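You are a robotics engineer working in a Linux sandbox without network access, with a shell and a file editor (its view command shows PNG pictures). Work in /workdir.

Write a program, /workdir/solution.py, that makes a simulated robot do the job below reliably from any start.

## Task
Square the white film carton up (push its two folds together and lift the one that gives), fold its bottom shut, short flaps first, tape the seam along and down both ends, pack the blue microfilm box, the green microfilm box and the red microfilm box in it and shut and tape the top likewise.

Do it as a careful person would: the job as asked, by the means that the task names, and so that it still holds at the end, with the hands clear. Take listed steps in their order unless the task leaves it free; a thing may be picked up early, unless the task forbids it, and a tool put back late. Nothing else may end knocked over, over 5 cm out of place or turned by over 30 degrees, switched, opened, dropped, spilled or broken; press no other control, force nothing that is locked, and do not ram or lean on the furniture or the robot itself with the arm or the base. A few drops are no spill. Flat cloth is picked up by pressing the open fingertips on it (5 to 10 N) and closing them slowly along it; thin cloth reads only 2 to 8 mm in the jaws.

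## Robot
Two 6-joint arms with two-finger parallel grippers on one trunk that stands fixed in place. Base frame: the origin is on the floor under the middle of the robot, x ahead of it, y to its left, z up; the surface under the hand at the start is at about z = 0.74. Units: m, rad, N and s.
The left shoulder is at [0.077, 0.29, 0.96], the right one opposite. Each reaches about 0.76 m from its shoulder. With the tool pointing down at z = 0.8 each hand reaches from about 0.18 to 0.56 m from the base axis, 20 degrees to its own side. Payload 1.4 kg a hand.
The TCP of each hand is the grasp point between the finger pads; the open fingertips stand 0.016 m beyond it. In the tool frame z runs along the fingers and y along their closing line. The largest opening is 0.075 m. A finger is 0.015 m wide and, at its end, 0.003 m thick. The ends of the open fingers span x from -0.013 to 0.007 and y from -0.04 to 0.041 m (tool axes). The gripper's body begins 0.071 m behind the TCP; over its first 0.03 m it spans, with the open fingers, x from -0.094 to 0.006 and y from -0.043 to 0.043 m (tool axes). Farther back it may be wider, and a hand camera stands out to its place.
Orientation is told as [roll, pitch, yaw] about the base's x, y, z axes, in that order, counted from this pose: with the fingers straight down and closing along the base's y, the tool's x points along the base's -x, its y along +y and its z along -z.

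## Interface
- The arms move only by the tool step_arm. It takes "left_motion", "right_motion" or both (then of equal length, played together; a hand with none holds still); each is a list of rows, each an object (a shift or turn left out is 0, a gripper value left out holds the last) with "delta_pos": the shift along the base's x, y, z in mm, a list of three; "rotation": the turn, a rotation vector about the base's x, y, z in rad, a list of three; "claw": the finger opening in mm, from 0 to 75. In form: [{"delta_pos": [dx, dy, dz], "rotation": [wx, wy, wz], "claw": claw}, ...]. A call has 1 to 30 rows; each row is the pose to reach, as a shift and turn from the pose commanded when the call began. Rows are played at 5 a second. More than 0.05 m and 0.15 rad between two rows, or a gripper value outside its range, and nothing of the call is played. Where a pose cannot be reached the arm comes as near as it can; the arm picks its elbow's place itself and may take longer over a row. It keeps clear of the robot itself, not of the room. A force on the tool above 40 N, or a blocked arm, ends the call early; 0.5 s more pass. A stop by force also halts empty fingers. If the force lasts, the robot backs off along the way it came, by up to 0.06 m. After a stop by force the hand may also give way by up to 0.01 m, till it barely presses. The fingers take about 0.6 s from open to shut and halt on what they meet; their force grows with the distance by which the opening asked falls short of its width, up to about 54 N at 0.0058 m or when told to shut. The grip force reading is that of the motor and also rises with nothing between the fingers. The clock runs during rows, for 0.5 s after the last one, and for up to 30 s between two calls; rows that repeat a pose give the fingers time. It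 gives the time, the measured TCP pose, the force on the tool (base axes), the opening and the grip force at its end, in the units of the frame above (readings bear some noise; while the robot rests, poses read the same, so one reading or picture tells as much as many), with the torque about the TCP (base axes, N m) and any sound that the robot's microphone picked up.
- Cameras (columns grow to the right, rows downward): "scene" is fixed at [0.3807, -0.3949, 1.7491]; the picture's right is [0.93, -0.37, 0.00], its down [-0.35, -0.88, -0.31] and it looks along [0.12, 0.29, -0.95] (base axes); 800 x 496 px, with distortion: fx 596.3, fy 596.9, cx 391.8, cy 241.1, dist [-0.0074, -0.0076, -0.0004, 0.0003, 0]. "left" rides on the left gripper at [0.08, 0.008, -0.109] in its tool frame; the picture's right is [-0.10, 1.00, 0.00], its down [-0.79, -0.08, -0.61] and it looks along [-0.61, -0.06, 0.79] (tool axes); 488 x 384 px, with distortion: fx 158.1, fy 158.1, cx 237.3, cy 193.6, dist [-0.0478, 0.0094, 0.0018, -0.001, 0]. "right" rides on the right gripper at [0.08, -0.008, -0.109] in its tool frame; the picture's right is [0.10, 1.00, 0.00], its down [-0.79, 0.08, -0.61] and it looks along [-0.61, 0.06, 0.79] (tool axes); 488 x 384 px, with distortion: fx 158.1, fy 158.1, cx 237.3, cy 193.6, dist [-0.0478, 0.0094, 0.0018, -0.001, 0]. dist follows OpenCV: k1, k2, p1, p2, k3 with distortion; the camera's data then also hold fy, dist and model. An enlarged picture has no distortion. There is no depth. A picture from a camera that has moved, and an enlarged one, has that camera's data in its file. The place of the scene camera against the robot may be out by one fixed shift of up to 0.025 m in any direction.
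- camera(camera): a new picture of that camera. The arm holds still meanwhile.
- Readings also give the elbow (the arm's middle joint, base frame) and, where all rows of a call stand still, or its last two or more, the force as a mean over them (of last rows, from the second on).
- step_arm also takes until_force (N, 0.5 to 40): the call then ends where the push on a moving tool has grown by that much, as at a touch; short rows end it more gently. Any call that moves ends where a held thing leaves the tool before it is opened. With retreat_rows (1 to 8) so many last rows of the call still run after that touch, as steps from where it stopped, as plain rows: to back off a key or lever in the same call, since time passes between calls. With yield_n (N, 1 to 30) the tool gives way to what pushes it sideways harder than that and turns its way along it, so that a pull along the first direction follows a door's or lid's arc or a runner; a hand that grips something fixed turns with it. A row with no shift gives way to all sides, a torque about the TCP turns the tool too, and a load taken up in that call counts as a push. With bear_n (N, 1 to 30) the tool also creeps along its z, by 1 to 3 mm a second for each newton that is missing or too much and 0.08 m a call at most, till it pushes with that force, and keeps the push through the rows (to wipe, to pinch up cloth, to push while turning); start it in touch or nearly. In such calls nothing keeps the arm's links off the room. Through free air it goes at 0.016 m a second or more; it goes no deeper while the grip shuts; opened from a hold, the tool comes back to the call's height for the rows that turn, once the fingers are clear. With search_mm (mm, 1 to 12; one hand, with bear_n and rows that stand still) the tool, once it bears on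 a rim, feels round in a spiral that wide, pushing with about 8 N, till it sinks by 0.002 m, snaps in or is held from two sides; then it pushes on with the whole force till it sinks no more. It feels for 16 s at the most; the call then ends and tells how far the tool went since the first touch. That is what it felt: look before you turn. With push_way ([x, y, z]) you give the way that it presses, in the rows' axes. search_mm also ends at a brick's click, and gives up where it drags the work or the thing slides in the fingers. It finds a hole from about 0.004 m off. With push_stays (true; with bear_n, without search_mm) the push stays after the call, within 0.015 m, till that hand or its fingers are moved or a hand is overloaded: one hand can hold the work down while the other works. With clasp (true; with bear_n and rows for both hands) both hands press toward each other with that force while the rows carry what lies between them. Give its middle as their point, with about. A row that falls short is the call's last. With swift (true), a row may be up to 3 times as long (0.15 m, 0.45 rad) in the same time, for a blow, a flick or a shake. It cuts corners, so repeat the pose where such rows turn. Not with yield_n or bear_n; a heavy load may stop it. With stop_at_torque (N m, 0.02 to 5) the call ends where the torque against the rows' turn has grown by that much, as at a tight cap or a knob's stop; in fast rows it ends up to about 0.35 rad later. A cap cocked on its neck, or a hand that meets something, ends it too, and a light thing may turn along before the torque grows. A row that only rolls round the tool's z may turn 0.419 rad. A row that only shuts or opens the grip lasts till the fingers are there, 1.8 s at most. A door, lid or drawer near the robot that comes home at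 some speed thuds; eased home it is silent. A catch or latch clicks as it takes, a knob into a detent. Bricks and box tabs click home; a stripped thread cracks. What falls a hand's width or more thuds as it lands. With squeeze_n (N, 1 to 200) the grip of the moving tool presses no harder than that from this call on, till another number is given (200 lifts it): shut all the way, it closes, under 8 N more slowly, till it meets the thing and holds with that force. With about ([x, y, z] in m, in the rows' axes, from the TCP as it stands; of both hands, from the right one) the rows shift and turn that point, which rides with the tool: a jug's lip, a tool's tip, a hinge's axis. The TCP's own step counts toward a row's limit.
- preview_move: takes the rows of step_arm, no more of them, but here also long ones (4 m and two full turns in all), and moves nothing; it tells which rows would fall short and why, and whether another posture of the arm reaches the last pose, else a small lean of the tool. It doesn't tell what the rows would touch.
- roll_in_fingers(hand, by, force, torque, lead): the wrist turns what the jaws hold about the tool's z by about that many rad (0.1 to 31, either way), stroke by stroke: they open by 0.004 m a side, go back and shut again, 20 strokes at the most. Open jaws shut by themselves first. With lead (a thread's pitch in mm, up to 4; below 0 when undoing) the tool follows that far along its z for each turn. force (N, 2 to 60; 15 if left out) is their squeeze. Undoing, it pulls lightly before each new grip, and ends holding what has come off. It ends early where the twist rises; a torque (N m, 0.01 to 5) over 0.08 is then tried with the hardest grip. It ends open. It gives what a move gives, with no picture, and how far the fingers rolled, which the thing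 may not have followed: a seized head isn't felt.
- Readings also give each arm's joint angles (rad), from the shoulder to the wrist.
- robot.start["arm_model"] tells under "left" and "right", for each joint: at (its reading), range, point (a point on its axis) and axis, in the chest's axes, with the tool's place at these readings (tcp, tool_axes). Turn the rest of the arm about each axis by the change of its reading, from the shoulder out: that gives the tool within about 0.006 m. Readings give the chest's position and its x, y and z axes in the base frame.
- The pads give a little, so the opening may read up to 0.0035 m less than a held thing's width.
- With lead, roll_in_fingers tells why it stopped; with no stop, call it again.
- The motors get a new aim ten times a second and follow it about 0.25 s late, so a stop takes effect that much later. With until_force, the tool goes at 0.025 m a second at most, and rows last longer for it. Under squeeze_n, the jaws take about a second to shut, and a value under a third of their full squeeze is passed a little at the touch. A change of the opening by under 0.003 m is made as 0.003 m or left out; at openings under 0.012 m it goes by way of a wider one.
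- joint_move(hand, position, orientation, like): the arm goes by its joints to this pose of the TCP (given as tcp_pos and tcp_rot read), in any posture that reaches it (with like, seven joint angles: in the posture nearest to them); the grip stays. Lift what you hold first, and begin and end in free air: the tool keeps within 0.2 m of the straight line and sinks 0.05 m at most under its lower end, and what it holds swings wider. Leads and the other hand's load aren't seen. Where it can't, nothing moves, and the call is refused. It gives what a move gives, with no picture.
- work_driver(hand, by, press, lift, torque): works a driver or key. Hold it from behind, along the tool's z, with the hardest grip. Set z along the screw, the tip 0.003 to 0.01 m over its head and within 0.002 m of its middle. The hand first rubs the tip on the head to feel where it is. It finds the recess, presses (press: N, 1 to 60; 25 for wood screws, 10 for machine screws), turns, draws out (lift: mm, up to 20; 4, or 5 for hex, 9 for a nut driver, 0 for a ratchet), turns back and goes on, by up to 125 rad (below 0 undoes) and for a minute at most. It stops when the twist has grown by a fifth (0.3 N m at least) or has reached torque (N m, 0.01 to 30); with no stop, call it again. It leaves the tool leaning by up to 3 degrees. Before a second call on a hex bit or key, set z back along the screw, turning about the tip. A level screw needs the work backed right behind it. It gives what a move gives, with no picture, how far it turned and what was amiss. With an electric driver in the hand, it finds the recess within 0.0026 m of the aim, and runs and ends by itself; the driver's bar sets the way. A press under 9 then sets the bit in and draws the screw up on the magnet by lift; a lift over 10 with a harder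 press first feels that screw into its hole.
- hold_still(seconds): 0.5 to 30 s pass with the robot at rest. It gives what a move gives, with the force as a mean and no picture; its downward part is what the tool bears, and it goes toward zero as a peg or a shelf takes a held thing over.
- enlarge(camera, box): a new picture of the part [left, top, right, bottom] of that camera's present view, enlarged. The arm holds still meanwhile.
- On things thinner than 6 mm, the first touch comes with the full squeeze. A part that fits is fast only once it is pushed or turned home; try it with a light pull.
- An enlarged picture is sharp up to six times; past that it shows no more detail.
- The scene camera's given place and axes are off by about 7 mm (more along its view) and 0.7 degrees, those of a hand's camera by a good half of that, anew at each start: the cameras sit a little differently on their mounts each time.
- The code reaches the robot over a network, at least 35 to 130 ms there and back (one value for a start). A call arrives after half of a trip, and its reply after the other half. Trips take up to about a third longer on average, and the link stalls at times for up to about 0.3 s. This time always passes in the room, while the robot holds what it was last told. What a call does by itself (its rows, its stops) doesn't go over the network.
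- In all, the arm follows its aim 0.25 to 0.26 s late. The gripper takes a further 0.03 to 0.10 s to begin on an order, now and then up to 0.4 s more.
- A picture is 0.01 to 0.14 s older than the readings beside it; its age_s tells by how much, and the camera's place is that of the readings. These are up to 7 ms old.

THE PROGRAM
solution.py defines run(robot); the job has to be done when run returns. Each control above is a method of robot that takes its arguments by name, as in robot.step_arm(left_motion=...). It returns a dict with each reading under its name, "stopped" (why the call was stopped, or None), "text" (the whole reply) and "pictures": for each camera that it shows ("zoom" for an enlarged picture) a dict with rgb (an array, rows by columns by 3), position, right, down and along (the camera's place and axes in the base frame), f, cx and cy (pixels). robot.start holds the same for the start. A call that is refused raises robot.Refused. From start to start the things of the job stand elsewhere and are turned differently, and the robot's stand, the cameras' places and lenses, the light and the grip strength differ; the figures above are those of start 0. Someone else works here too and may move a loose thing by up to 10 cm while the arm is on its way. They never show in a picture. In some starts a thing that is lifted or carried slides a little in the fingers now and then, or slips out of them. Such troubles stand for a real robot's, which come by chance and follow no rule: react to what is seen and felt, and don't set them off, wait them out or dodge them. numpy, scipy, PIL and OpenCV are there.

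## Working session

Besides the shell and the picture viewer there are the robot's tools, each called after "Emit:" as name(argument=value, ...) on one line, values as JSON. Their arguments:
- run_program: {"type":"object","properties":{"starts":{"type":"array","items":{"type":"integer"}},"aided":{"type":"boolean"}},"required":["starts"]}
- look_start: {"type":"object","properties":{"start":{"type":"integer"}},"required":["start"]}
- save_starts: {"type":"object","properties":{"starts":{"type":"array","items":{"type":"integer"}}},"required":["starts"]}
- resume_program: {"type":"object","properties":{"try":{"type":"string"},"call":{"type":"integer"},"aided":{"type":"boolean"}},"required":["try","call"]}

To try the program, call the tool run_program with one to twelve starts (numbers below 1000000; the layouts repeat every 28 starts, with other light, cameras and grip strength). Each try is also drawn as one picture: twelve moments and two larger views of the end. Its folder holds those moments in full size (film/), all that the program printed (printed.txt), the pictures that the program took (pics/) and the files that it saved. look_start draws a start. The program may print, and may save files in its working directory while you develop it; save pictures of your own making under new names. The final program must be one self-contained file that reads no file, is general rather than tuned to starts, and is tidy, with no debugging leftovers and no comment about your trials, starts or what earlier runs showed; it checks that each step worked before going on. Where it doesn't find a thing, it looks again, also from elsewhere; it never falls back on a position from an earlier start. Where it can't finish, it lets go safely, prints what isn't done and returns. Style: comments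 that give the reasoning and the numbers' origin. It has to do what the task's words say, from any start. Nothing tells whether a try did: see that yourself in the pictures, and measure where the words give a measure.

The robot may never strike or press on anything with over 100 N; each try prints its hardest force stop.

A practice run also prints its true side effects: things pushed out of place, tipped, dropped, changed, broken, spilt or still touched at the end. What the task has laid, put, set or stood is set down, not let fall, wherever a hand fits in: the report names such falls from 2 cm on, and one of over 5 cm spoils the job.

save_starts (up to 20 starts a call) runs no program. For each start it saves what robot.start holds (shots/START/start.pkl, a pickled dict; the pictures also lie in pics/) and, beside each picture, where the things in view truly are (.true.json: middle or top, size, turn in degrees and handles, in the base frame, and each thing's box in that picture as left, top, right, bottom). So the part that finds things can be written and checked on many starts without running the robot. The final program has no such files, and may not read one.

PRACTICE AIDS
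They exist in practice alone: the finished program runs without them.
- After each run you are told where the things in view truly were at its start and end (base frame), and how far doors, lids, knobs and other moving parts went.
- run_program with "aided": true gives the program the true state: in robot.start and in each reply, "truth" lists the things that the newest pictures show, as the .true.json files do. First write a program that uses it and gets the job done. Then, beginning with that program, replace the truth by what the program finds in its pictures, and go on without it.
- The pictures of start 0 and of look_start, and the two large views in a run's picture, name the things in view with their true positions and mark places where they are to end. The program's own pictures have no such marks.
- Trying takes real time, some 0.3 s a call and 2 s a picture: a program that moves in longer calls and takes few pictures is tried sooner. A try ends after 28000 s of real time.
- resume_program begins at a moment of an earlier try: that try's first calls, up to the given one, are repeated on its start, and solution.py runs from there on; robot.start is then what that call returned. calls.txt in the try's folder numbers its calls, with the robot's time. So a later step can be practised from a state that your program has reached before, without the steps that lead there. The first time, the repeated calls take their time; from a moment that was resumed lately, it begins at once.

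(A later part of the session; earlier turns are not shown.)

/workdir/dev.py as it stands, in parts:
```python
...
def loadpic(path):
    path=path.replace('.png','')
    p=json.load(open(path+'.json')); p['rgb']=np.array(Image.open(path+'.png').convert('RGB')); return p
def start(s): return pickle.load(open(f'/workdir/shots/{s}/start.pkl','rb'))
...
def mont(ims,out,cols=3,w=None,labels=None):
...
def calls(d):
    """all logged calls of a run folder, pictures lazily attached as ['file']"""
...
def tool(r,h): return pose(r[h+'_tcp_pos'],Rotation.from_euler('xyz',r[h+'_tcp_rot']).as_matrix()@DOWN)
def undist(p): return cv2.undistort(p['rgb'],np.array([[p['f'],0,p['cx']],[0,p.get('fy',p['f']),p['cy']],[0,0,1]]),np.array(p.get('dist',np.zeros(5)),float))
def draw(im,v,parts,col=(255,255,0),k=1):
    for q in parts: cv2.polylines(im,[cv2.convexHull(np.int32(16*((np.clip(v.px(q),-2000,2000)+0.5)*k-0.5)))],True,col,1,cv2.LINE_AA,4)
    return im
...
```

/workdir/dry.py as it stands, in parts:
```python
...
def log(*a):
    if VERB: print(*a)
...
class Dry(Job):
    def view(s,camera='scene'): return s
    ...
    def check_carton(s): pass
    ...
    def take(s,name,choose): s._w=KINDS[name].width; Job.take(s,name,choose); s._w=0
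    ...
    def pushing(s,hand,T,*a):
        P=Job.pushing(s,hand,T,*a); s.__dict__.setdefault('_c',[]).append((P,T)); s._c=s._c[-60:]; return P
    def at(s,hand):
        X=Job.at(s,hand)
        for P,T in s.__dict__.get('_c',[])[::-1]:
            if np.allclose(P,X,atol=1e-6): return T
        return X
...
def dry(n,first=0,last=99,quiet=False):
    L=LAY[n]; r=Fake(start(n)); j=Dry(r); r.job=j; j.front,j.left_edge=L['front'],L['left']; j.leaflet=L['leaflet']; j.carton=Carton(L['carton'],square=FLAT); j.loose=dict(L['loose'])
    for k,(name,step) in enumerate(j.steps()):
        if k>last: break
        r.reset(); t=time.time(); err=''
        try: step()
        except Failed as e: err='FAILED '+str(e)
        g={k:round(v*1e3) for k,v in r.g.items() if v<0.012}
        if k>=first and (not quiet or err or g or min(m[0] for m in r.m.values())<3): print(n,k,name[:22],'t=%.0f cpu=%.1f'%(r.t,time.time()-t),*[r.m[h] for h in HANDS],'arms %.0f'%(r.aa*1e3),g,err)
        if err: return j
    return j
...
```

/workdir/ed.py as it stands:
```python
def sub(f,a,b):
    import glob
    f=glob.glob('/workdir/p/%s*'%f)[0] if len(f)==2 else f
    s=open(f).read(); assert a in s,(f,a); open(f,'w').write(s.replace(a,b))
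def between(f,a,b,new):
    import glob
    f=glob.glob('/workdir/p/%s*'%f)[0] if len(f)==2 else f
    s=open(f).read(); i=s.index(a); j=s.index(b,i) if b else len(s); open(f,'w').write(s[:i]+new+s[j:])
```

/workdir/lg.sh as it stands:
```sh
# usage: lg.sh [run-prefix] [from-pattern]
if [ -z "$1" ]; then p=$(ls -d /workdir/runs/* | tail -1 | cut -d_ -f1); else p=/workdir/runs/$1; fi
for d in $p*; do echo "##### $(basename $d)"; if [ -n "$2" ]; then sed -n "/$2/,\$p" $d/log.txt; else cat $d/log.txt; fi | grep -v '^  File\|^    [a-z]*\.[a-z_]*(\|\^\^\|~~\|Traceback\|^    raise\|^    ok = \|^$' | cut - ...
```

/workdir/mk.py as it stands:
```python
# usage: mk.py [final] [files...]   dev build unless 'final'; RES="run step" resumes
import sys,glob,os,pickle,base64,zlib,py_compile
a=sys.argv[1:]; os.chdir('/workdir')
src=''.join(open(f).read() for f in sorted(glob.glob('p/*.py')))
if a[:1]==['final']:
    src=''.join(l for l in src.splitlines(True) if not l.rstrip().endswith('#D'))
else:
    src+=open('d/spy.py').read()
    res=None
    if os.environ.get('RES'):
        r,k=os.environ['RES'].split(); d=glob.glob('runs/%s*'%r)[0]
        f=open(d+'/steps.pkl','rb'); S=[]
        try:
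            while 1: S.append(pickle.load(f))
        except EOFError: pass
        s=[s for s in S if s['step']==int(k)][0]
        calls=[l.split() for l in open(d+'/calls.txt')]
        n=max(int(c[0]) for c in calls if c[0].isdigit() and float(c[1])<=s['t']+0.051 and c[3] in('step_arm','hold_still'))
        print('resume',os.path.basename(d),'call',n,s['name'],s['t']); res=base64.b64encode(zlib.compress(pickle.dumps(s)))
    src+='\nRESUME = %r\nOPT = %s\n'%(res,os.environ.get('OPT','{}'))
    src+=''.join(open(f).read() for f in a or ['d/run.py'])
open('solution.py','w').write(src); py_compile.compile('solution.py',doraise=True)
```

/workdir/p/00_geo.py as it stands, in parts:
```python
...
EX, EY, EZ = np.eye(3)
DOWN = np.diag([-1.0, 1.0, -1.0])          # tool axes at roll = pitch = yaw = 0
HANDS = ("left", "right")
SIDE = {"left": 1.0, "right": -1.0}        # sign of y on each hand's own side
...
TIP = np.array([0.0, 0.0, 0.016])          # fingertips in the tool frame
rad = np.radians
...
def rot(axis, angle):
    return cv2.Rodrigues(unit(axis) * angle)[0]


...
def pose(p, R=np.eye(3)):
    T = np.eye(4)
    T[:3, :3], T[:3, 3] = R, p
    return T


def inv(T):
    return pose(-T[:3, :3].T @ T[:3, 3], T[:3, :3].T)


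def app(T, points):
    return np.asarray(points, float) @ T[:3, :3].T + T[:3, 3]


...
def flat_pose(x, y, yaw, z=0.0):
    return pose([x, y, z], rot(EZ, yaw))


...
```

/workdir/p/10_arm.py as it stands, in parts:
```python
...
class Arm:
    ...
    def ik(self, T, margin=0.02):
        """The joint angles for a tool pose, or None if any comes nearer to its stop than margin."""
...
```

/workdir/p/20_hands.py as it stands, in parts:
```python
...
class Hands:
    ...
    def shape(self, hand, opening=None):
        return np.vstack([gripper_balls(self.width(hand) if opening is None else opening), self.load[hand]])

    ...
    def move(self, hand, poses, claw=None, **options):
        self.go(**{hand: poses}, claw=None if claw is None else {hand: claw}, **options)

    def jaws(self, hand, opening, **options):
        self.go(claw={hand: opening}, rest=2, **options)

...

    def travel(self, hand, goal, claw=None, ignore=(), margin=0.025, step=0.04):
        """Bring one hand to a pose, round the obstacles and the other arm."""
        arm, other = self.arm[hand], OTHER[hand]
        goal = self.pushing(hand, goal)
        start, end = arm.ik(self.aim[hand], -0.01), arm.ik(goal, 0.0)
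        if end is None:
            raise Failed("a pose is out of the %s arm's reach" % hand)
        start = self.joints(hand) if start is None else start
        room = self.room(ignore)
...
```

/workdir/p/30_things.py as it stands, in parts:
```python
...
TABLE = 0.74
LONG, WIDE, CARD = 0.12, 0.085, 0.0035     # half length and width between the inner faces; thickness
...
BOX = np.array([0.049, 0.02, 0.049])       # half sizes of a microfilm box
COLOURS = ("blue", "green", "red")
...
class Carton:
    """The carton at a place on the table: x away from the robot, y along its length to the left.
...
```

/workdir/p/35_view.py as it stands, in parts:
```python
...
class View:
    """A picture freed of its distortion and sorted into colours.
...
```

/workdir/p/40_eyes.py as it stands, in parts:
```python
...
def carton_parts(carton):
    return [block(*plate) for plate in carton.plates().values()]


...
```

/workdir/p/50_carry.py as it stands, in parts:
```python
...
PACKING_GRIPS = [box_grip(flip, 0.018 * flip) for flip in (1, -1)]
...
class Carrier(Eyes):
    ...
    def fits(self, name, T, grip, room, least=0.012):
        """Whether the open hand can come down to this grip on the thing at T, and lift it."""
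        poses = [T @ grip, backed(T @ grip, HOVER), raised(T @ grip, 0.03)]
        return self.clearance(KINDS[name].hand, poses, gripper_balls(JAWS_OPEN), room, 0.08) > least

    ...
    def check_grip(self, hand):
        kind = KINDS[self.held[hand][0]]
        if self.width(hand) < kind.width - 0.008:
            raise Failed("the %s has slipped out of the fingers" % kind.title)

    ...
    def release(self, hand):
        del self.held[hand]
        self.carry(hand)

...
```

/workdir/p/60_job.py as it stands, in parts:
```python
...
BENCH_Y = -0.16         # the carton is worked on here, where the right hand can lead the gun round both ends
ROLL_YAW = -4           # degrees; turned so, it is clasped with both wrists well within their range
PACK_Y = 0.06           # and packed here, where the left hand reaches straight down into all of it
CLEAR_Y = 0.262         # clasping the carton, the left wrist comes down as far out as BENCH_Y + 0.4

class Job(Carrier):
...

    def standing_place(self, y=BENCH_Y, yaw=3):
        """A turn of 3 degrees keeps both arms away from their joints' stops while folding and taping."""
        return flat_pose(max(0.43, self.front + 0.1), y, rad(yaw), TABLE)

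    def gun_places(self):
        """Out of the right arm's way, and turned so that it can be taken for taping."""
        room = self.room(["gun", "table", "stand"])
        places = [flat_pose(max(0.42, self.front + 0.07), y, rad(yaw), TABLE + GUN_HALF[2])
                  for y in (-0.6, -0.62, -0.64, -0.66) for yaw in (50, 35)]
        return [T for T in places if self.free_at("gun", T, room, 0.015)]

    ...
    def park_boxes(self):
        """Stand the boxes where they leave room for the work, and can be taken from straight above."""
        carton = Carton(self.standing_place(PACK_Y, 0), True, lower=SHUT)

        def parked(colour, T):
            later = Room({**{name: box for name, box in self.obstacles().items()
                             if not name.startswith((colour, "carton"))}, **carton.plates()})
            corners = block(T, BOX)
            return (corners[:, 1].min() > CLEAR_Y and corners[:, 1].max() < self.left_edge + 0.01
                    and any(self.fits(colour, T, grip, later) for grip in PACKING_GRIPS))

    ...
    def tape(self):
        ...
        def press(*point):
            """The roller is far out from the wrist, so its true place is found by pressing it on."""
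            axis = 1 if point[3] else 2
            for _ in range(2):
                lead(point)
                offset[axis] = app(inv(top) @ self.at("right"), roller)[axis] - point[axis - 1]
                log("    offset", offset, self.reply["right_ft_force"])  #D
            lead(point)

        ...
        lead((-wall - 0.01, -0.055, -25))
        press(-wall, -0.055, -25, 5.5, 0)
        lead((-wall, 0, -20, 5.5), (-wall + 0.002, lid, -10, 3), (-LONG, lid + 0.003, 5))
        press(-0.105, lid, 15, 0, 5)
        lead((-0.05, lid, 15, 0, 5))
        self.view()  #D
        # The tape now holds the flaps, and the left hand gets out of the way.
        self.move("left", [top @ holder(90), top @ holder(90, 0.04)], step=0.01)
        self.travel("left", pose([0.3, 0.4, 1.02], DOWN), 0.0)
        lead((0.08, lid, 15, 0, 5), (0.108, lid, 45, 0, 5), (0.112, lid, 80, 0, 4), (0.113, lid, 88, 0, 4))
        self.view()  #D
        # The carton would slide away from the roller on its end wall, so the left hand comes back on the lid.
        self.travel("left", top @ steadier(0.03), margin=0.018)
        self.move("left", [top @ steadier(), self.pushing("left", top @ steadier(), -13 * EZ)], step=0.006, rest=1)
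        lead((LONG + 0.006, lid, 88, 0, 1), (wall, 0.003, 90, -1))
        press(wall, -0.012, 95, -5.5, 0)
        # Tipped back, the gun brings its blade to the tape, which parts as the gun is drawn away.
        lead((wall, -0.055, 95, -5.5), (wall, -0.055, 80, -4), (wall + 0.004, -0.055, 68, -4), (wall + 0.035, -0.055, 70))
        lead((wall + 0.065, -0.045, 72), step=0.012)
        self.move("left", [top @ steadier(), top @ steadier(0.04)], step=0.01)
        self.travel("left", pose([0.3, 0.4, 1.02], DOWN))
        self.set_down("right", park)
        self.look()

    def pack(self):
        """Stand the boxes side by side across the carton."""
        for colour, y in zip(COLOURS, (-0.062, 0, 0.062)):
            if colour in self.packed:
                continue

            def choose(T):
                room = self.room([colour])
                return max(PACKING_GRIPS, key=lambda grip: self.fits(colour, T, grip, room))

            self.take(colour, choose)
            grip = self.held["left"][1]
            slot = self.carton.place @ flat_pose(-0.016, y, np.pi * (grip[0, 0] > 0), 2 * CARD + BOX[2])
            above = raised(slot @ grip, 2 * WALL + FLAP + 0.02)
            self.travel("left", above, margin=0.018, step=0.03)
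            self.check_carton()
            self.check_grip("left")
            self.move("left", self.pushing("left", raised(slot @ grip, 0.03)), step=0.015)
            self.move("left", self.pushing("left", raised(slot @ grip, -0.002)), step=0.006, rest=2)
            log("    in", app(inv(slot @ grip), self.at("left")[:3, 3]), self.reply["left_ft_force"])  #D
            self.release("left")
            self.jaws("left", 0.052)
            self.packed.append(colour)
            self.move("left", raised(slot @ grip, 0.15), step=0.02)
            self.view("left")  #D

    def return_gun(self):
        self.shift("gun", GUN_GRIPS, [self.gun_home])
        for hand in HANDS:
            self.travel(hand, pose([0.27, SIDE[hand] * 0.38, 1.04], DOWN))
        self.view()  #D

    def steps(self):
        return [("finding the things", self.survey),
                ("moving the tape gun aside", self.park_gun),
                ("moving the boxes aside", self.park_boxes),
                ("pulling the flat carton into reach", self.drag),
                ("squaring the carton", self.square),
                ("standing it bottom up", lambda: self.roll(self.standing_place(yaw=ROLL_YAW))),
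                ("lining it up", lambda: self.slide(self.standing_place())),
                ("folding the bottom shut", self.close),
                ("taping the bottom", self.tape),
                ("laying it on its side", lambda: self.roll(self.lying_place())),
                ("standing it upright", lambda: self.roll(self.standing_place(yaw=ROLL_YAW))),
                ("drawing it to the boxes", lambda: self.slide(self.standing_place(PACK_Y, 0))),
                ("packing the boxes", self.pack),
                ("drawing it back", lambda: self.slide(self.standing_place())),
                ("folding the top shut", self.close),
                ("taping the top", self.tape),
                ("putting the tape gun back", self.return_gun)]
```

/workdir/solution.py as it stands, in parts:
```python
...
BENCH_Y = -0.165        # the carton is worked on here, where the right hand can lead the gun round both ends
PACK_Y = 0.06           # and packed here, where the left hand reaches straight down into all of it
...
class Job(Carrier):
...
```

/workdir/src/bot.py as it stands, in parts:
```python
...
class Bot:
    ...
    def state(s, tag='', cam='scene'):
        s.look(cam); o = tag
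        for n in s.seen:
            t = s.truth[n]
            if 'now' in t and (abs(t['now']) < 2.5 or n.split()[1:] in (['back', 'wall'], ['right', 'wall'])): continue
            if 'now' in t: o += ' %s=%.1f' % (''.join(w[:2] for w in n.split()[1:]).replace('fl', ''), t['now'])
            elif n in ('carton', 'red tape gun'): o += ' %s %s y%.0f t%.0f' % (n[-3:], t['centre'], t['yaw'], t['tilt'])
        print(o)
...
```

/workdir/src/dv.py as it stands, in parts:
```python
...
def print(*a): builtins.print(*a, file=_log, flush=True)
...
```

```bash
cd /workdir && cat > t4.py <<'E'
exec(open('dev.py').read())
def margin(h,T):
    q=A[h].ik(T,-1)
    return (-99,0) if q is None else (round(np.degrees(min((q-A[h].lo).min(),(A[h].hi-q).min(),q[2]-rad(20)))),int(np.minimum(q-A[h].lo,A[h].hi-q).argmin())+1)
grip=PACKING_GRIPS[0]
for x in (0.43,0.475):
  for y in (0,0.12):
    slot=flat_pose(x-0.016,y,np.pi,0.747+0.049)
    for lean in (0,10,20,30):
        print(x,y,lean,[margin('left',pose((slot@grip)[:3,3]+EZ*h,rot(EY,-rad(lean))@(slot@grip)[:3,:3])) for h in (0,0.05,0.1,0.14,0.18,0.22,0.24)])
E
python3 t4.py
```

```text
0.43 0 0 [(21, 4), (11, 4), (-4, 4), (-99, 0), (-99, 0), (-99, 0), (-99, 0)]
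0.43 0 10 [(35, 4), (25, 4), (14, 4), (3, 4), (-99, 0), (-99, 0), (-99, 0)]
0.43 0 20 [(48, 4), (38, 4), (28, 4), (18, 4), (7, 4), (-99, 0), (-99, 0)]
0.43 0 30 [(61, 4), (51, 4), (40, 4), (31, 4), (22, 4), (10, 4), (2, 4)]
0.43 0.12 0 [(34, 4), (24, 4), (13, 4), (4, 4), (-8, 4), (-99, 0), (-99, 0)]
0.43 0.12 10 [(47, 4), (37, 4), (26, 4), (17, 4), (7, 4), (-5, 4), (-13, 4)]
0.43 0.12 20 [(60, 4), (49, 4), (38, 4), (30, 4), (20, 4), (10, 4), (4, 4)]
0.43 0.12 30 [(54, 3), (60, 3), (51, 4), (42, 4), (33, 4), (23, 4), (18, 4)]
0.475 0 0 [(6, 4), (-99, 0), (-99, 0), (-99, 0), (-99, 0), (-99, 0), (-99, 0)]
0.475 0 10 [(28, 4), (17, 4), (1, 4), (-99, 0), (-99, 0), (-99, 0), (-99, 0)]
0.475 0 20 [(43, 4), (34, 4), (22, 4), (11, 4), (-99, 0), (-99, 0), (-99, 0)]
0.475 0 30 [(58, 4), (48, 4), (38, 4), (29, 4), (18, 4), (-99, 0), (-99, 0)]
0.475 0.12 0 [(26, 4), (17, 4), (5, 4), (-7, 4), (-99, 0), (-99, 0), (-99, 0)]
0.475 0.12 10 [(42, 4), (32, 4), (21, 4), (12, 4), (0, 4), (-99, 0), (-99, 0)]
0.475 0.12 20 [(56, 4), (46, 4), (36, 4), (27, 4), (17, 4), (5, 4), (-3, 4)]
0.475 0.12 30 [(65, 3), (61, 4), (50, 4), (41, 4), (32, 4), (22, 4), (16, 4)]
```

```bash
cd /workdir && python3 - <<'E'
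from ed import *
between('60','    def pack(self):','    def return_gun','''    def pack(self):
        """Stand the boxes side by side across the carton. High up the arm only reaches with a leaning
        hand, and only the carton's left end; so each box goes in there and straightens on the way down."""
        for colour, y in zip(COLOURS, SLOTS):
            if colour in self.packed:
                continue

            def choose(T):
                room = self.room([colour])
                return max(PACKING_GRIPS, key=lambda grip: self.fits(colour, T, grip, room))

            def over(y, height):
                T = self.carton.place @ flat_pose(-0.016, y, np.pi * (grip[0, 0] > 0), 2 * CARD + BOX[2]) @ grip
                lean = np.interp(height, [0.02, 0.22], [0, rad(28)])
                return pose(T[:3, 3] + EZ * height, rot(self.carton.place[:3, 1], -lean) @ T[:3, :3])

            self.take(colour, choose)
            grip = self.held["left"][1]
            self.travel("left", over(SLOTS[-1], 0.225), margin=0.016, step=0.03)
            self.check_carton()
            self.check_grip("left")
            way = [over(SLOTS[-1], height) for height in np.linspace(0.205, 0.025, 10)] + [over(y, 0.02)]
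            self.move("left", [self.pushing("left", T) for T in way], step=0.012)
            self.move("left", self.pushing("left", over(y, -0.002)), step=0.006, rest=2)
            log("    in", app(inv(over(y, 0)), self.at("left")[:3, 3]), self.reply["left_ft_force"])  #D
            self.release("left")
            self.jaws("left", 0.052)
            self.packed.append(colour)
            self.move("left", [over(y, 0.045), over(SLOTS[-1], 0.06), over(SLOTS[-1], 0.15)], step=0.02)
            self.view("left")  #D

''')
sub('60','PACK_Y = 0.06 ','PACK_Y = 0.09 ')
sub('60','''CLEAR_Y =''','''SLOTS = (-0.062, 0, 0.062)     # along the carton: room for a finger between boxes, and for the gripper at the ends
CLEAR_Y =''')
between('60','    def standing_place','    def gun_places','''    def standing_place(self, yaw=3):
        """A turn of 3 degrees keeps both arms away from their joints' stops while folding and taping."""
        return flat_pose(max(0.43, self.front + 0.1), BENCH_Y, rad(yaw), TABLE)

    def packing_place(self):
        return flat_pose(max(0.39, self.front + 0.1), PACK_Y, 0, TABLE)

''')
sub('60','self.standing_place(PACK_Y, 0)','self.packing_place()')
sub('60','yaw=ROLL_YAW','ROLL_YAW')
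sub('dry.py',"j.front,j.left_edge=L['front'],L['left']","j.front,j.left_edge=float(os.environ.get('E',L['front'])),L['left']")
E
python3 dry.py 0 11; E=0.375 python3 dry.py 3 4
```

```text
0 11 drawing it to the boxe t=449 cpu=0.6 (20, 6) (99, None) arms 268 {} 
0 12 packing the boxes t=534 cpu=2.0 (11, 4) (99, None) arms 302 {'l:carton': -1} 
0 13 drawing it back t=548 cpu=0.2 (22, 4) (99, None) arms 258 {} 
0 14 folding the top shut t=623 cpu=1.3 (13, 4) (3, 4) arms 42 {'l:carton': -11, 'r:carton': -13} 
0 15 taping the top t=725 cpu=1.7 (3, 4) (4, 4) arms 32 {} 
0 16 putting the tape gun b t=746 cpu=0.5 (99, None) (19, 4) arms 527 {} FAILED a pose is out of the left arm's reach
```

```bash
cd /workdir && python3 - <<'E'
from ed import *
sub('60','self.travel("left", pose([0.3, 0.4, 1.02], DOWN), 0.0)','self.withdraw("left", 0.0)')
sub('60','self.travel("left", pose([0.3, 0.4, 1.02], DOWN))','self.withdraw("left")')
sub('60','self.travel(hand, pose([0.27, SIDE[hand] * 0.38, 1.04], DOWN))','self.withdraw(hand)')
sub('20','''    def travel(self, hand, goal''','''    def withdraw(self, hand, claw=None):
        self.travel(hand, pose([0.3, SIDE[hand] * 0.4, 1.0], rot(EY, -rad(15)) @ DOWN), claw)

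    def travel(self, hand, goal''')
E
python3 dry.py 0 15; python3 mk.py
```

```text
0 15 taping the top t=723 cpu=1.9 (21, 4) (4, 4) arms 32 {} 
0 16 putting the tape gun b t=748 cpu=0.6 (21, 4) (19, 4) arms 503 {} 
```

Emit:
run_program(starts=[0,3], aided=true)

```text
start 0: the program ran to its end; ended at 274 s after 115 calls; force stops 0; side effects: none; picture: runs/053_start0/film.png
truly, at the start (base frame, m): blue microfilm box middle [0.567, 0.081, 0.789], turned -43.0 degrees; white film carton inside top [0.431, -0.14, 0.828], turned -84.0 degrees; green microfilm box middle [0.513, 0.218, 0.789], turned -129.0 degrees; red microfilm box middle [0.404, 0.153, 0.789], turned 63.0 degrees; white film carton left bottom flap middle [0.382, -0.11, 0.749], turned to 0.0 degrees (shut 90.0, open 0.0); white film carton front bottom flap middle [0.382, -0.146, 0.742], turned to 0.0 degrees (shut 90.0, open 0.0); white film carton left wall middle [0.479, -0.1, 0.749], turned to 2.0 degrees (shut 90.0, open 0.0); white film carton back bottom flap middle [0.4, -0.314, 0.752], turned to 0.0 degrees (shut 90.0, open 0.0); white film carton back wall middle [0.5, -0.304, 0.752], turned to 178.0 degrees (shut 90.0, open 0.0); white film carton left top flap middle [0.576, -0.09, 0.749], turned to 0.0 degrees (shut 90.0, open 0.0); white film carton front top flap middle [0.583, -0.124, 0.742], turned to 0.0 degrees (shut 90.0, open 0.0); white film carton back top flap middle [0.601, -0.293, 0.752], turned to 0.0 degrees (shut 90.0, open 0.0)
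truly, at the end (base frame, m): white film carton middle [0.457, -0.2, 0.884], turned -104.0 degrees; blue microfilm box middle [0.514, 0.35, 0.789], turned 87.0 degrees; white film carton inside top [0.541, -0.222, 0.936], turned -104.0 degrees; green microfilm box middle [0.342, 0.346, 0.789], turned -94.0 degrees; red microfilm box middle [0.42, 0.345, 0.789], turned 87.0 degrees; red tape gun middle [0.421, -0.596, 0.769], turned 49.0 degrees; white film carton right bottom flap middle [0.511, -0.342, 0.981], turned to -0.0 degrees (shut 90.0, open 0.0); white film carton right wall middle [0.511, -0.342, 0.884], turned to 88.6 degrees (shut 90.0, open 0.0); white film carton front bottom flap middle [0.458, -0.2, 0.985], turned to 0.3 degrees (shut 90.0, open 0.0)
truly, parts that move: white film carton left bottom flap turns from 90 (shut) to 0 (open) degrees: 0 at the start, 0 to 0.4 on the way, 0.1 at the end; white film carton front bottom flap turns from 90 (shut) to 0 (open) degrees: 0 at the start, 0 to 0.9 on the way, 0.3 at the end; white film carton left wall turns from 90 (shut) to 0 (open) degrees: 2 at the start, 2 to 132.2 on the way, 97 at the end; white film carton back bottom flap turns from 90 (shut) to 0 (open) degrees: 0 at the start, 0 to 0 on the way, 0 at the end; white film carton back wall turns from 90 (shut) to 0 (open) degrees: 178 at the start, 47.8 to 178 on the way, 83 at the end; white film carton left top flap turns from 90 (shut) to 0 (open) degrees: 0 at the start, 0 to 0.1 on the way, 0.1 at the end; white film carton front top flap turns from 90 (shut) to 0 (open) degrees: 0 at the start, 0 to 5.8 on the way, 3.2 at the end; white film carton back top flap turns from 90 (shut) to 0 (open) degrees: 0 at the start, 0 to 0 on the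 way, 0 at the end
FAIL 6 lining it up <run_path>.Failed: the carton is out of the left hand's reach

start 3: the program ran to its end; ended at 260 s after 104 calls; force stops 0; side effects: film tape gun is still touched; picture: runs/053_start3/film.png
truly, at the start (base frame, m): white film carton middle [0.366, -0.088, 0.742], turned -58.0 degrees; blue microfilm box middle [0.314, 0.274, 0.789], turned -16.0 degrees; white film carton inside top [0.322, -0.115, 0.828], turned -58.0 degrees; green microfilm box middle [0.409, 0.144, 0.789], turned -93.0 degrees; red microfilm box middle [0.557, 0.227, 0.789], turned 4.0 degrees; white film carton left bottom flap middle [0.265, -0.11, 0.749], turned to 0.0 degrees (shut 90.0, open 0.0); white film carton left wall middle [0.347, -0.058, 0.749], turned to 2.0 degrees (shut 90.0, open 0.0); white film carton front bottom flap middle [0.281, -0.142, 0.742], turned to 0.0 degrees (shut 90.0, open 0.0); white film carton left top flap middle [0.429, -0.006, 0.749], turned to 0.0 degrees (shut 90.0, open 0.0); white film carton front top flap middle [0.452, -0.033, 0.742], turned to 0.0 degrees (shut 90.0, open 0.0); white film carton back bottom flap middle [0.372, -0.285, 0.752], turned to 0.0 degrees (shut 90.0, open 0.0); white film carton back wall middle [0.457, -0.231, 0.752], turned to 178.0 degrees (shut 90.0, open 0.0); white film carton right bottom flap middle [0.394, -0.313, 0.745], turned to -0.0 degrees (shut 90.0, open 0.0); white film carton back top flap middle [0.543, -0.177, 0.752], turned to 0.0 degrees (shut 90.0, open 0.0)
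truly, at the end (base frame, m): blue microfilm box middle [0.301, 0.35, 0.789], turned -90.0 degrees; green microfilm box middle [0.479, 0.352, 0.789], turned -90.0 degrees; red microfilm box middle [0.4, 0.348, 0.789], turned 90.0 degrees; white film carton right wall middle [0.464, -0.288, 0.828], turned to 85.7 degrees (shut 90.0, open 0.0); white film carton left wall middle [0.469, -0.044, 0.829], turned to 85.7 degrees (shut 90.0, open 0.0); white film carton right bottom flap middle [0.366, -0.286, 0.828], turned to -0.0 degrees (shut 90.0, open 0.0); white film carton left bottom flap middle [0.372, -0.042, 0.829], turned to 0.3 degrees (shut 90.0, open 0.0); white film carton right top flap middle [0.561, -0.29, 0.828], turned to -0.0 degrees (shut 90.0, open 0.0); white film carton left top flap middle [0.567, -0.047, 0.829], turned to 0.0 degrees (shut 90.0, open 0.0); white film carton back wall middle [0.466, -0.172, 0.915], turned to 94.3 degrees (shut 90.0, open 0.0); white film carton back bottom flap middle [0.365, -0.17, 0.915], turned to 0.0 degrees (shut 90.0, open 0.0); white film carton front bottom flap middle [0.365, -0.158, 0.742], turned to -0.0 degrees (shut 90.0, open 0.0); white film carton back top flap middle [0.568, -0.175, 0.915], turned to 0.0 degrees (shut 90.0, open 0.0); red tape gun middle [0.435, -0.585, 0.769], turned 53.0 degrees; leaflet middle [0.762, 0.055, 0.873], turned -89.0 degrees
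truly, parts that move: white film carton left bottom flap turns from 90 (shut) to 0 (open) degrees: 0 at the start, 0 to 0.4 on the way, 0.3 at the end; white film carton left wall turns from 90 (shut) to 0 (open) degrees: 2 at the start, 2 to 131.1 on the way, 85.7 at the end; white film carton front bottom flap turns from 90 (shut) to 0 (open) degrees: 0 at the start, 0 to 0.1 on the way, -0 at the end; white film carton left top flap turns from 90 (shut) to 0 (open) degrees: 0 at the start, 0 to 0 on the way, 0 at the end; white film carton front top flap turns from 90 (shut) to 0 (open) degrees: 0 at the start, 0 to 0 on the way, 0 at the end; white film carton back bottom flap turns from 90 (shut) to 0 (open) degrees: 0 at the start, 0 to 0 on the way, 0 at the end; white film carton back wall turns from 90 (shut) to 0 (open) degrees: 178 at the start, 48.9 to 178 on the way, 94.3 at the end; white film carton right bottom flap turns from 90 (shut) to 0 (open) degrees: -0 at the start, -0 to -0 on the way, -0 at the end
FAIL 5 standing it bottom up <run_path>.Failed: the carton has moved
```

```bash
cd /workdir; sh lg.sh "" "== 3"
```

```text
##### 053_start0
== 3 pulling the flat carton into reach t=139 cpu=6
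    carton [ 0.48  -0.136  0.095] 2.0 False 0.98 0.0
    check 0.003 0.0 28
    carton [ 0.459 -0.164 -0.11 ] 2.0 False 0.72 0.0
    C [0.46, -0.162, 0.742] yaw -96.0 tilt 0 | b [0.514, 0.35, 0.789] 87 | g [0.342, 0.346, 0.789] -94 | r [0.42, 0.345, 0.789] 87 | G [0.421, -0.596, 0.769] 49
== 4 squaring the carton t=170 cpu=7
    check 0.001 0.0 14
    levels 0.003762676245230733 0.002852526102779418
    carton [ 0.475 -0.162 -0.13 ] 90 False 0.92 0.0
    C [0.481, -0.156, 0.742] yaw -97.0 tilt 0 lew=88 | b [0.514, 0.35, 0.789] 87 | g [0.342, 0.346, 0.789] -94 | r [0.42, 0.345, 0.789] 87 | G [0.421, -0.596, 0.769] 49
== 5 standing it bottom up t=232 cpu=8
    check 0.002 0.0 53
    gap 0.25275368153364636
    carton [ 0.422 -0.161 -0.28 ] 90 False 0.38 0.3
    carton [ 0.539 -0.225 -0.25 ] 90.0 True 0.61 0.02
    C [0.457, -0.2, 0.884] yaw -104.0 tilt 90 frt=3 lew=97 | b [0.514, 0.35, 0.789] 87 | g [0.342, 0.346, 0.789] -94 | r [0.42, 0.345, 0.789] 87 | G [0.421, -0.596, 0.769] 49
== 6 lining it up t=273 cpu=10
    ("lining it up", lambda: self.slide(self.standing_place())),
<run_path>.Failed: the carton is out of the left hand's reach
    C [0.457, -0.2, 0.884] yaw -104.0 tilt 90 frt=3 lew=97 | b [0.514, 0.35, 0.789] 87 | g [0.342, 0.346, 0.789] -94 | r [0.42, 0.345, 0.789] 87 | G [0.421, -0.596, 0.769] 49
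##### 053_start3
== 3 pulling the flat carton into reach t=140 cpu=6
    carton [ 0.359 -0.091  0.545] 2.0 False 0.92 0.0
    check 0.001 0.0 15
    carton [ 0.448 -0.178 -0.09 ] 2.0 False 0.95 0.0
    C [0.456, -0.171, 0.742] yaw -94.0 tilt 0 | b [0.301, 0.35, 0.789] -90 | g [0.479, 0.352, 0.789] -90 | r [0.4, 0.348, 0.789] 90 | G [0.419, -0.592, 0.769] 53
== 4 squaring the carton t=176 cpu=7
    check 0.002 0.0 56
    levels 0.002094895326150247 0.004786962440459508
    carton [ 0.459 -0.166 -0.04 ] 90 False 0.74 0.02
    C [0.467, -0.16, 0.742] yaw -91.0 tilt 0 lew=86 | b [0.301, 0.35, 0.789] -90 | g [0.479, 0.352, 0.789] -90 | r [0.4, 0.348, 0.789] 90 | G [0.42, -0.592, 0.769] 52
== 5 standing it bottom up t=243 cpu=9
    check 0.01 0.08 475
    ("standing it bottom up", lambda: self.roll(self.standing_place(ROLL_YAW))),
<run_path>.Failed: the carton has moved
    C [0.467, -0.16, 0.742] yaw -91.0 tilt 0 lew=86 | b [0.301, 0.35, 0.789] -90 | g [0.479, 0.352, 0.789] -90 | r [0.4, 0.348, 0.789] 90 | G [0.42, -0.592, 0.769] 52
```

```bash
cd /workdir && cat >> dev.py <<'E'
def job_at(c,s=6):
    class R: pass
    r=R(); r.start=start(s); b=Job(r); b.reply=c['reply']
    for k,v in pickle.loads(c['belief']).items(): setattr(b,k,Carton(**v[1]) if isinstance(v,tuple) and len(v)==2 and isinstance(v[0],str) and v[0]=='Carton' else v)
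    return b
def rundir(r): return sorted(glob.glob('/workdir/runs/%s*'%r))[0]
def pics(r,tag=''): return [c for c in calls(rundir(r)) if 'file' in c and tag in c['tag']]
def overlay(c):
    b=job_at(c); p=loadpic(c['file']); v=View(p,b.fix if 'scene' in c['file'] else np.eye(4),b.bare); im=undist(p)
    if b.carton is not None: draw(im,v,carton_parts(b.carton),(255,0,0))
    return im
E
cat > ov.py <<'E'
# ov.py run tag [cols] [w] [idx...] : the pictures of a step; env O=1 draws the believed carton
exec(open('dev.py').read())
a=sys.argv[1:]; P=pics(a[0],a[1]); idx=[int(x) for x in a[4:]] or range(len(P))
print([(i,os.path.basename(c['file'])[:-4]) for i,c in enumerate(P)])
ims=[overlay(P[i]) if os.environ.get('O') else loadpic(P[i]['file'])['rgb'] for i in idx]
if os.environ.get('B'):
    l,t,r,b=map(int,os.environ['B'].split(',')); ims=[im[t:b,l:r] if im.shape[1]==800 else im for im in ims]
mont(ims,'a.jpg',int(a[2]) if a[2:] else 2,int(a[3]) if a[3:] else 700,[os.path.basename(P[i]['file'])[:-4] for i in idx])
E
python3 - <<'E'
exec(open('/workdir/dev.py').read())
a=pics('053_start0','standing it'); b=pics('053_start3','standing it')
mont([overlay(a[1]),overlay(a[2]),overlay(b[0]),b[-1]['file']],'a.jpg',2,700)
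E
```

```text
(no output)
```

View /workdir/v/a.jpg

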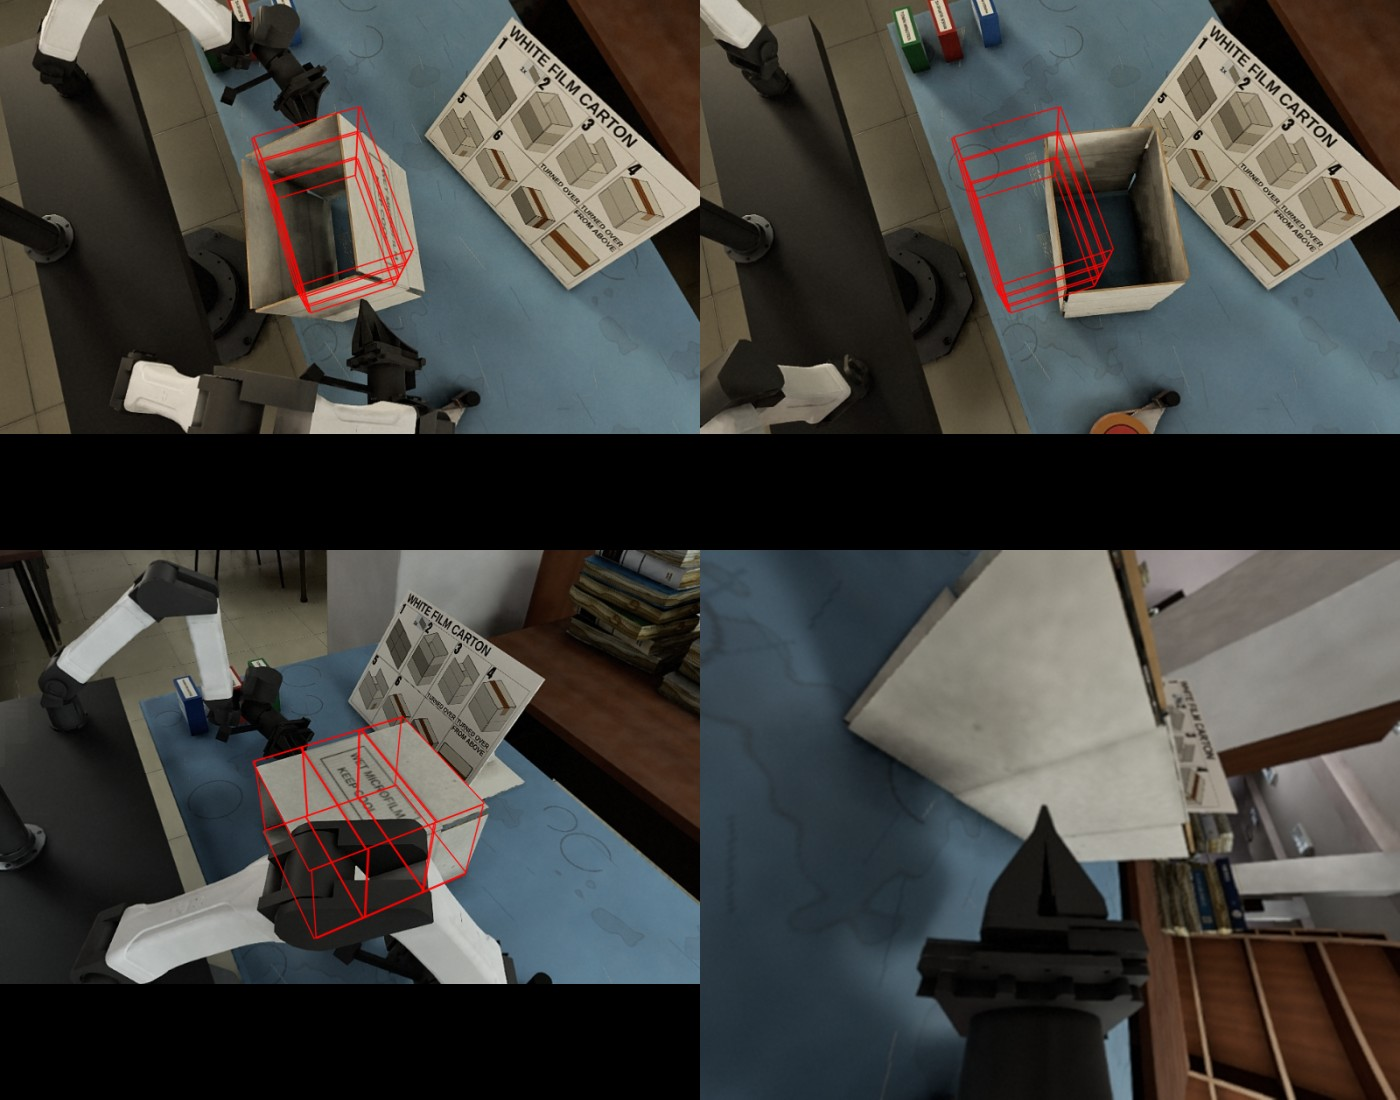

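```bash
cd /workdir && cat > tr.py <<'E'
# tr.py run tag : calls of a step with tip positions and carton truth
exec(open('dev.py').read())
for c in calls(rundir(sys.argv[1])):
    if sys.argv[2] in c['tag']:
        r=c['reply']; T={t['name'].replace('white film ',''):t for t in r['truth']}
        o='%.1f %s'%(r['time_s'],c['name'][:4])
        if c['name']!='camera': o+=' L%s R%s F %s %s'%(*[app(tool(r,h),TIP) for h in HANDS],r['left_ft_force'],r['right_ft_force'])
        else: o+=' '+' '.join('%s %s y%.0f t%.0f'%(n[7:] or 'C',t['centre'],t['yaw'],t['tilt']) for n,t in T.items() if n in('carton','carton left wall','carton right wall') and 'yaw' in t)+''.join(' %s=%.0f'%(n.split()[1][:2]+n.split()[2][0],t['now']) for n,t in T.items() if 'now' in t and abs(t['now'])>2.5)
        print(o)
E
python3 tr.py 053_start0 'standing it'
```

```text
240.3 step L[ 0.445 -0.137  1.052] R[ 0.436 -0.372  0.924] F [3.7, -3.7, 1.4] [-2.0, 1.5, -0.8]
243.2 step L[ 0.461 -0.003  0.835] R[ 0.436 -0.372  0.924] F [4.3, -1.9, -5.5] [-1.1, 0.5, -0.5]
246.5 step L[ 0.461 -0.002  0.834] R[ 0.421 -0.309  0.831] F [1.0, -0.8, -1.9] [-1.8, 4.8, 3.1]
246.5 came C [0.481, -0.156, 0.742] y-97 t0 lew=88 riw=88 baw=92
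248.0 step L[ 0.459 -0.03   0.833] R[ 0.427 -0.284  0.831] F [-2.3, 6.8, 4.0] [1.3, -6.5, -2.4]
249.3 step L[ 0.458 -0.032  0.834] R[ 0.427 -0.282  0.831] F [1.8, 9.4, 1.5] [-1.2, -7.7, -0.6]
253.7 step L[ 0.486 -0.041  0.952] R[ 0.47  -0.284  0.954] F [0.8, 1.5, -2.8] [-3.1, 0.6, -0.3]
256.5 step L[ 0.386 -0.035  0.953] R[ 0.374 -0.282  0.956] F [2.9, 0.0, -2.1] [2.2, -2.6, -1.5]
258.0 hold L[ 0.386 -0.035  0.953] R[ 0.374 -0.282  0.956] F [2.9, 0.5, -2.7] [1.7, -2.8, -0.7]
261.2 step L[ 0.442 -0.039  0.925] R[ 0.43  -0.283  0.927] F [-2.2, 2.6, 2.0] [-2.3, 1.1, 1.9]
262.1 step L[ 0.448 -0.031  0.919] R[ 0.431 -0.292  0.92 ] F [-4.7, 1.9, 3.2] [-1.0, 4.5, 1.3]
263.1 step L[ 0.45  -0.006  0.919] R[ 0.429 -0.316  0.919] F [1.0, -1.7, 0.1] [-3.2, 4.4, 1.7]
263.1 came C [0.358, -0.177, 0.869] y-105 t64 riw=97 lew=97 baw=83 frt=3
269.3 step L[0.217 0.454 1.003] R[ 0.429 -0.316  0.919] F [0.0, 1.4, -0.8] [-1.7, 2.9, 0.9]
273.0 step L[0.217 0.454 1.003] R[ 0.135 -0.509  1.003] F [1.1, 1.1, -0.3] [0.1, 2.2, -2.1]
273.0 came C [0.457, -0.2, 0.884] y-104 t90 riw=89
```

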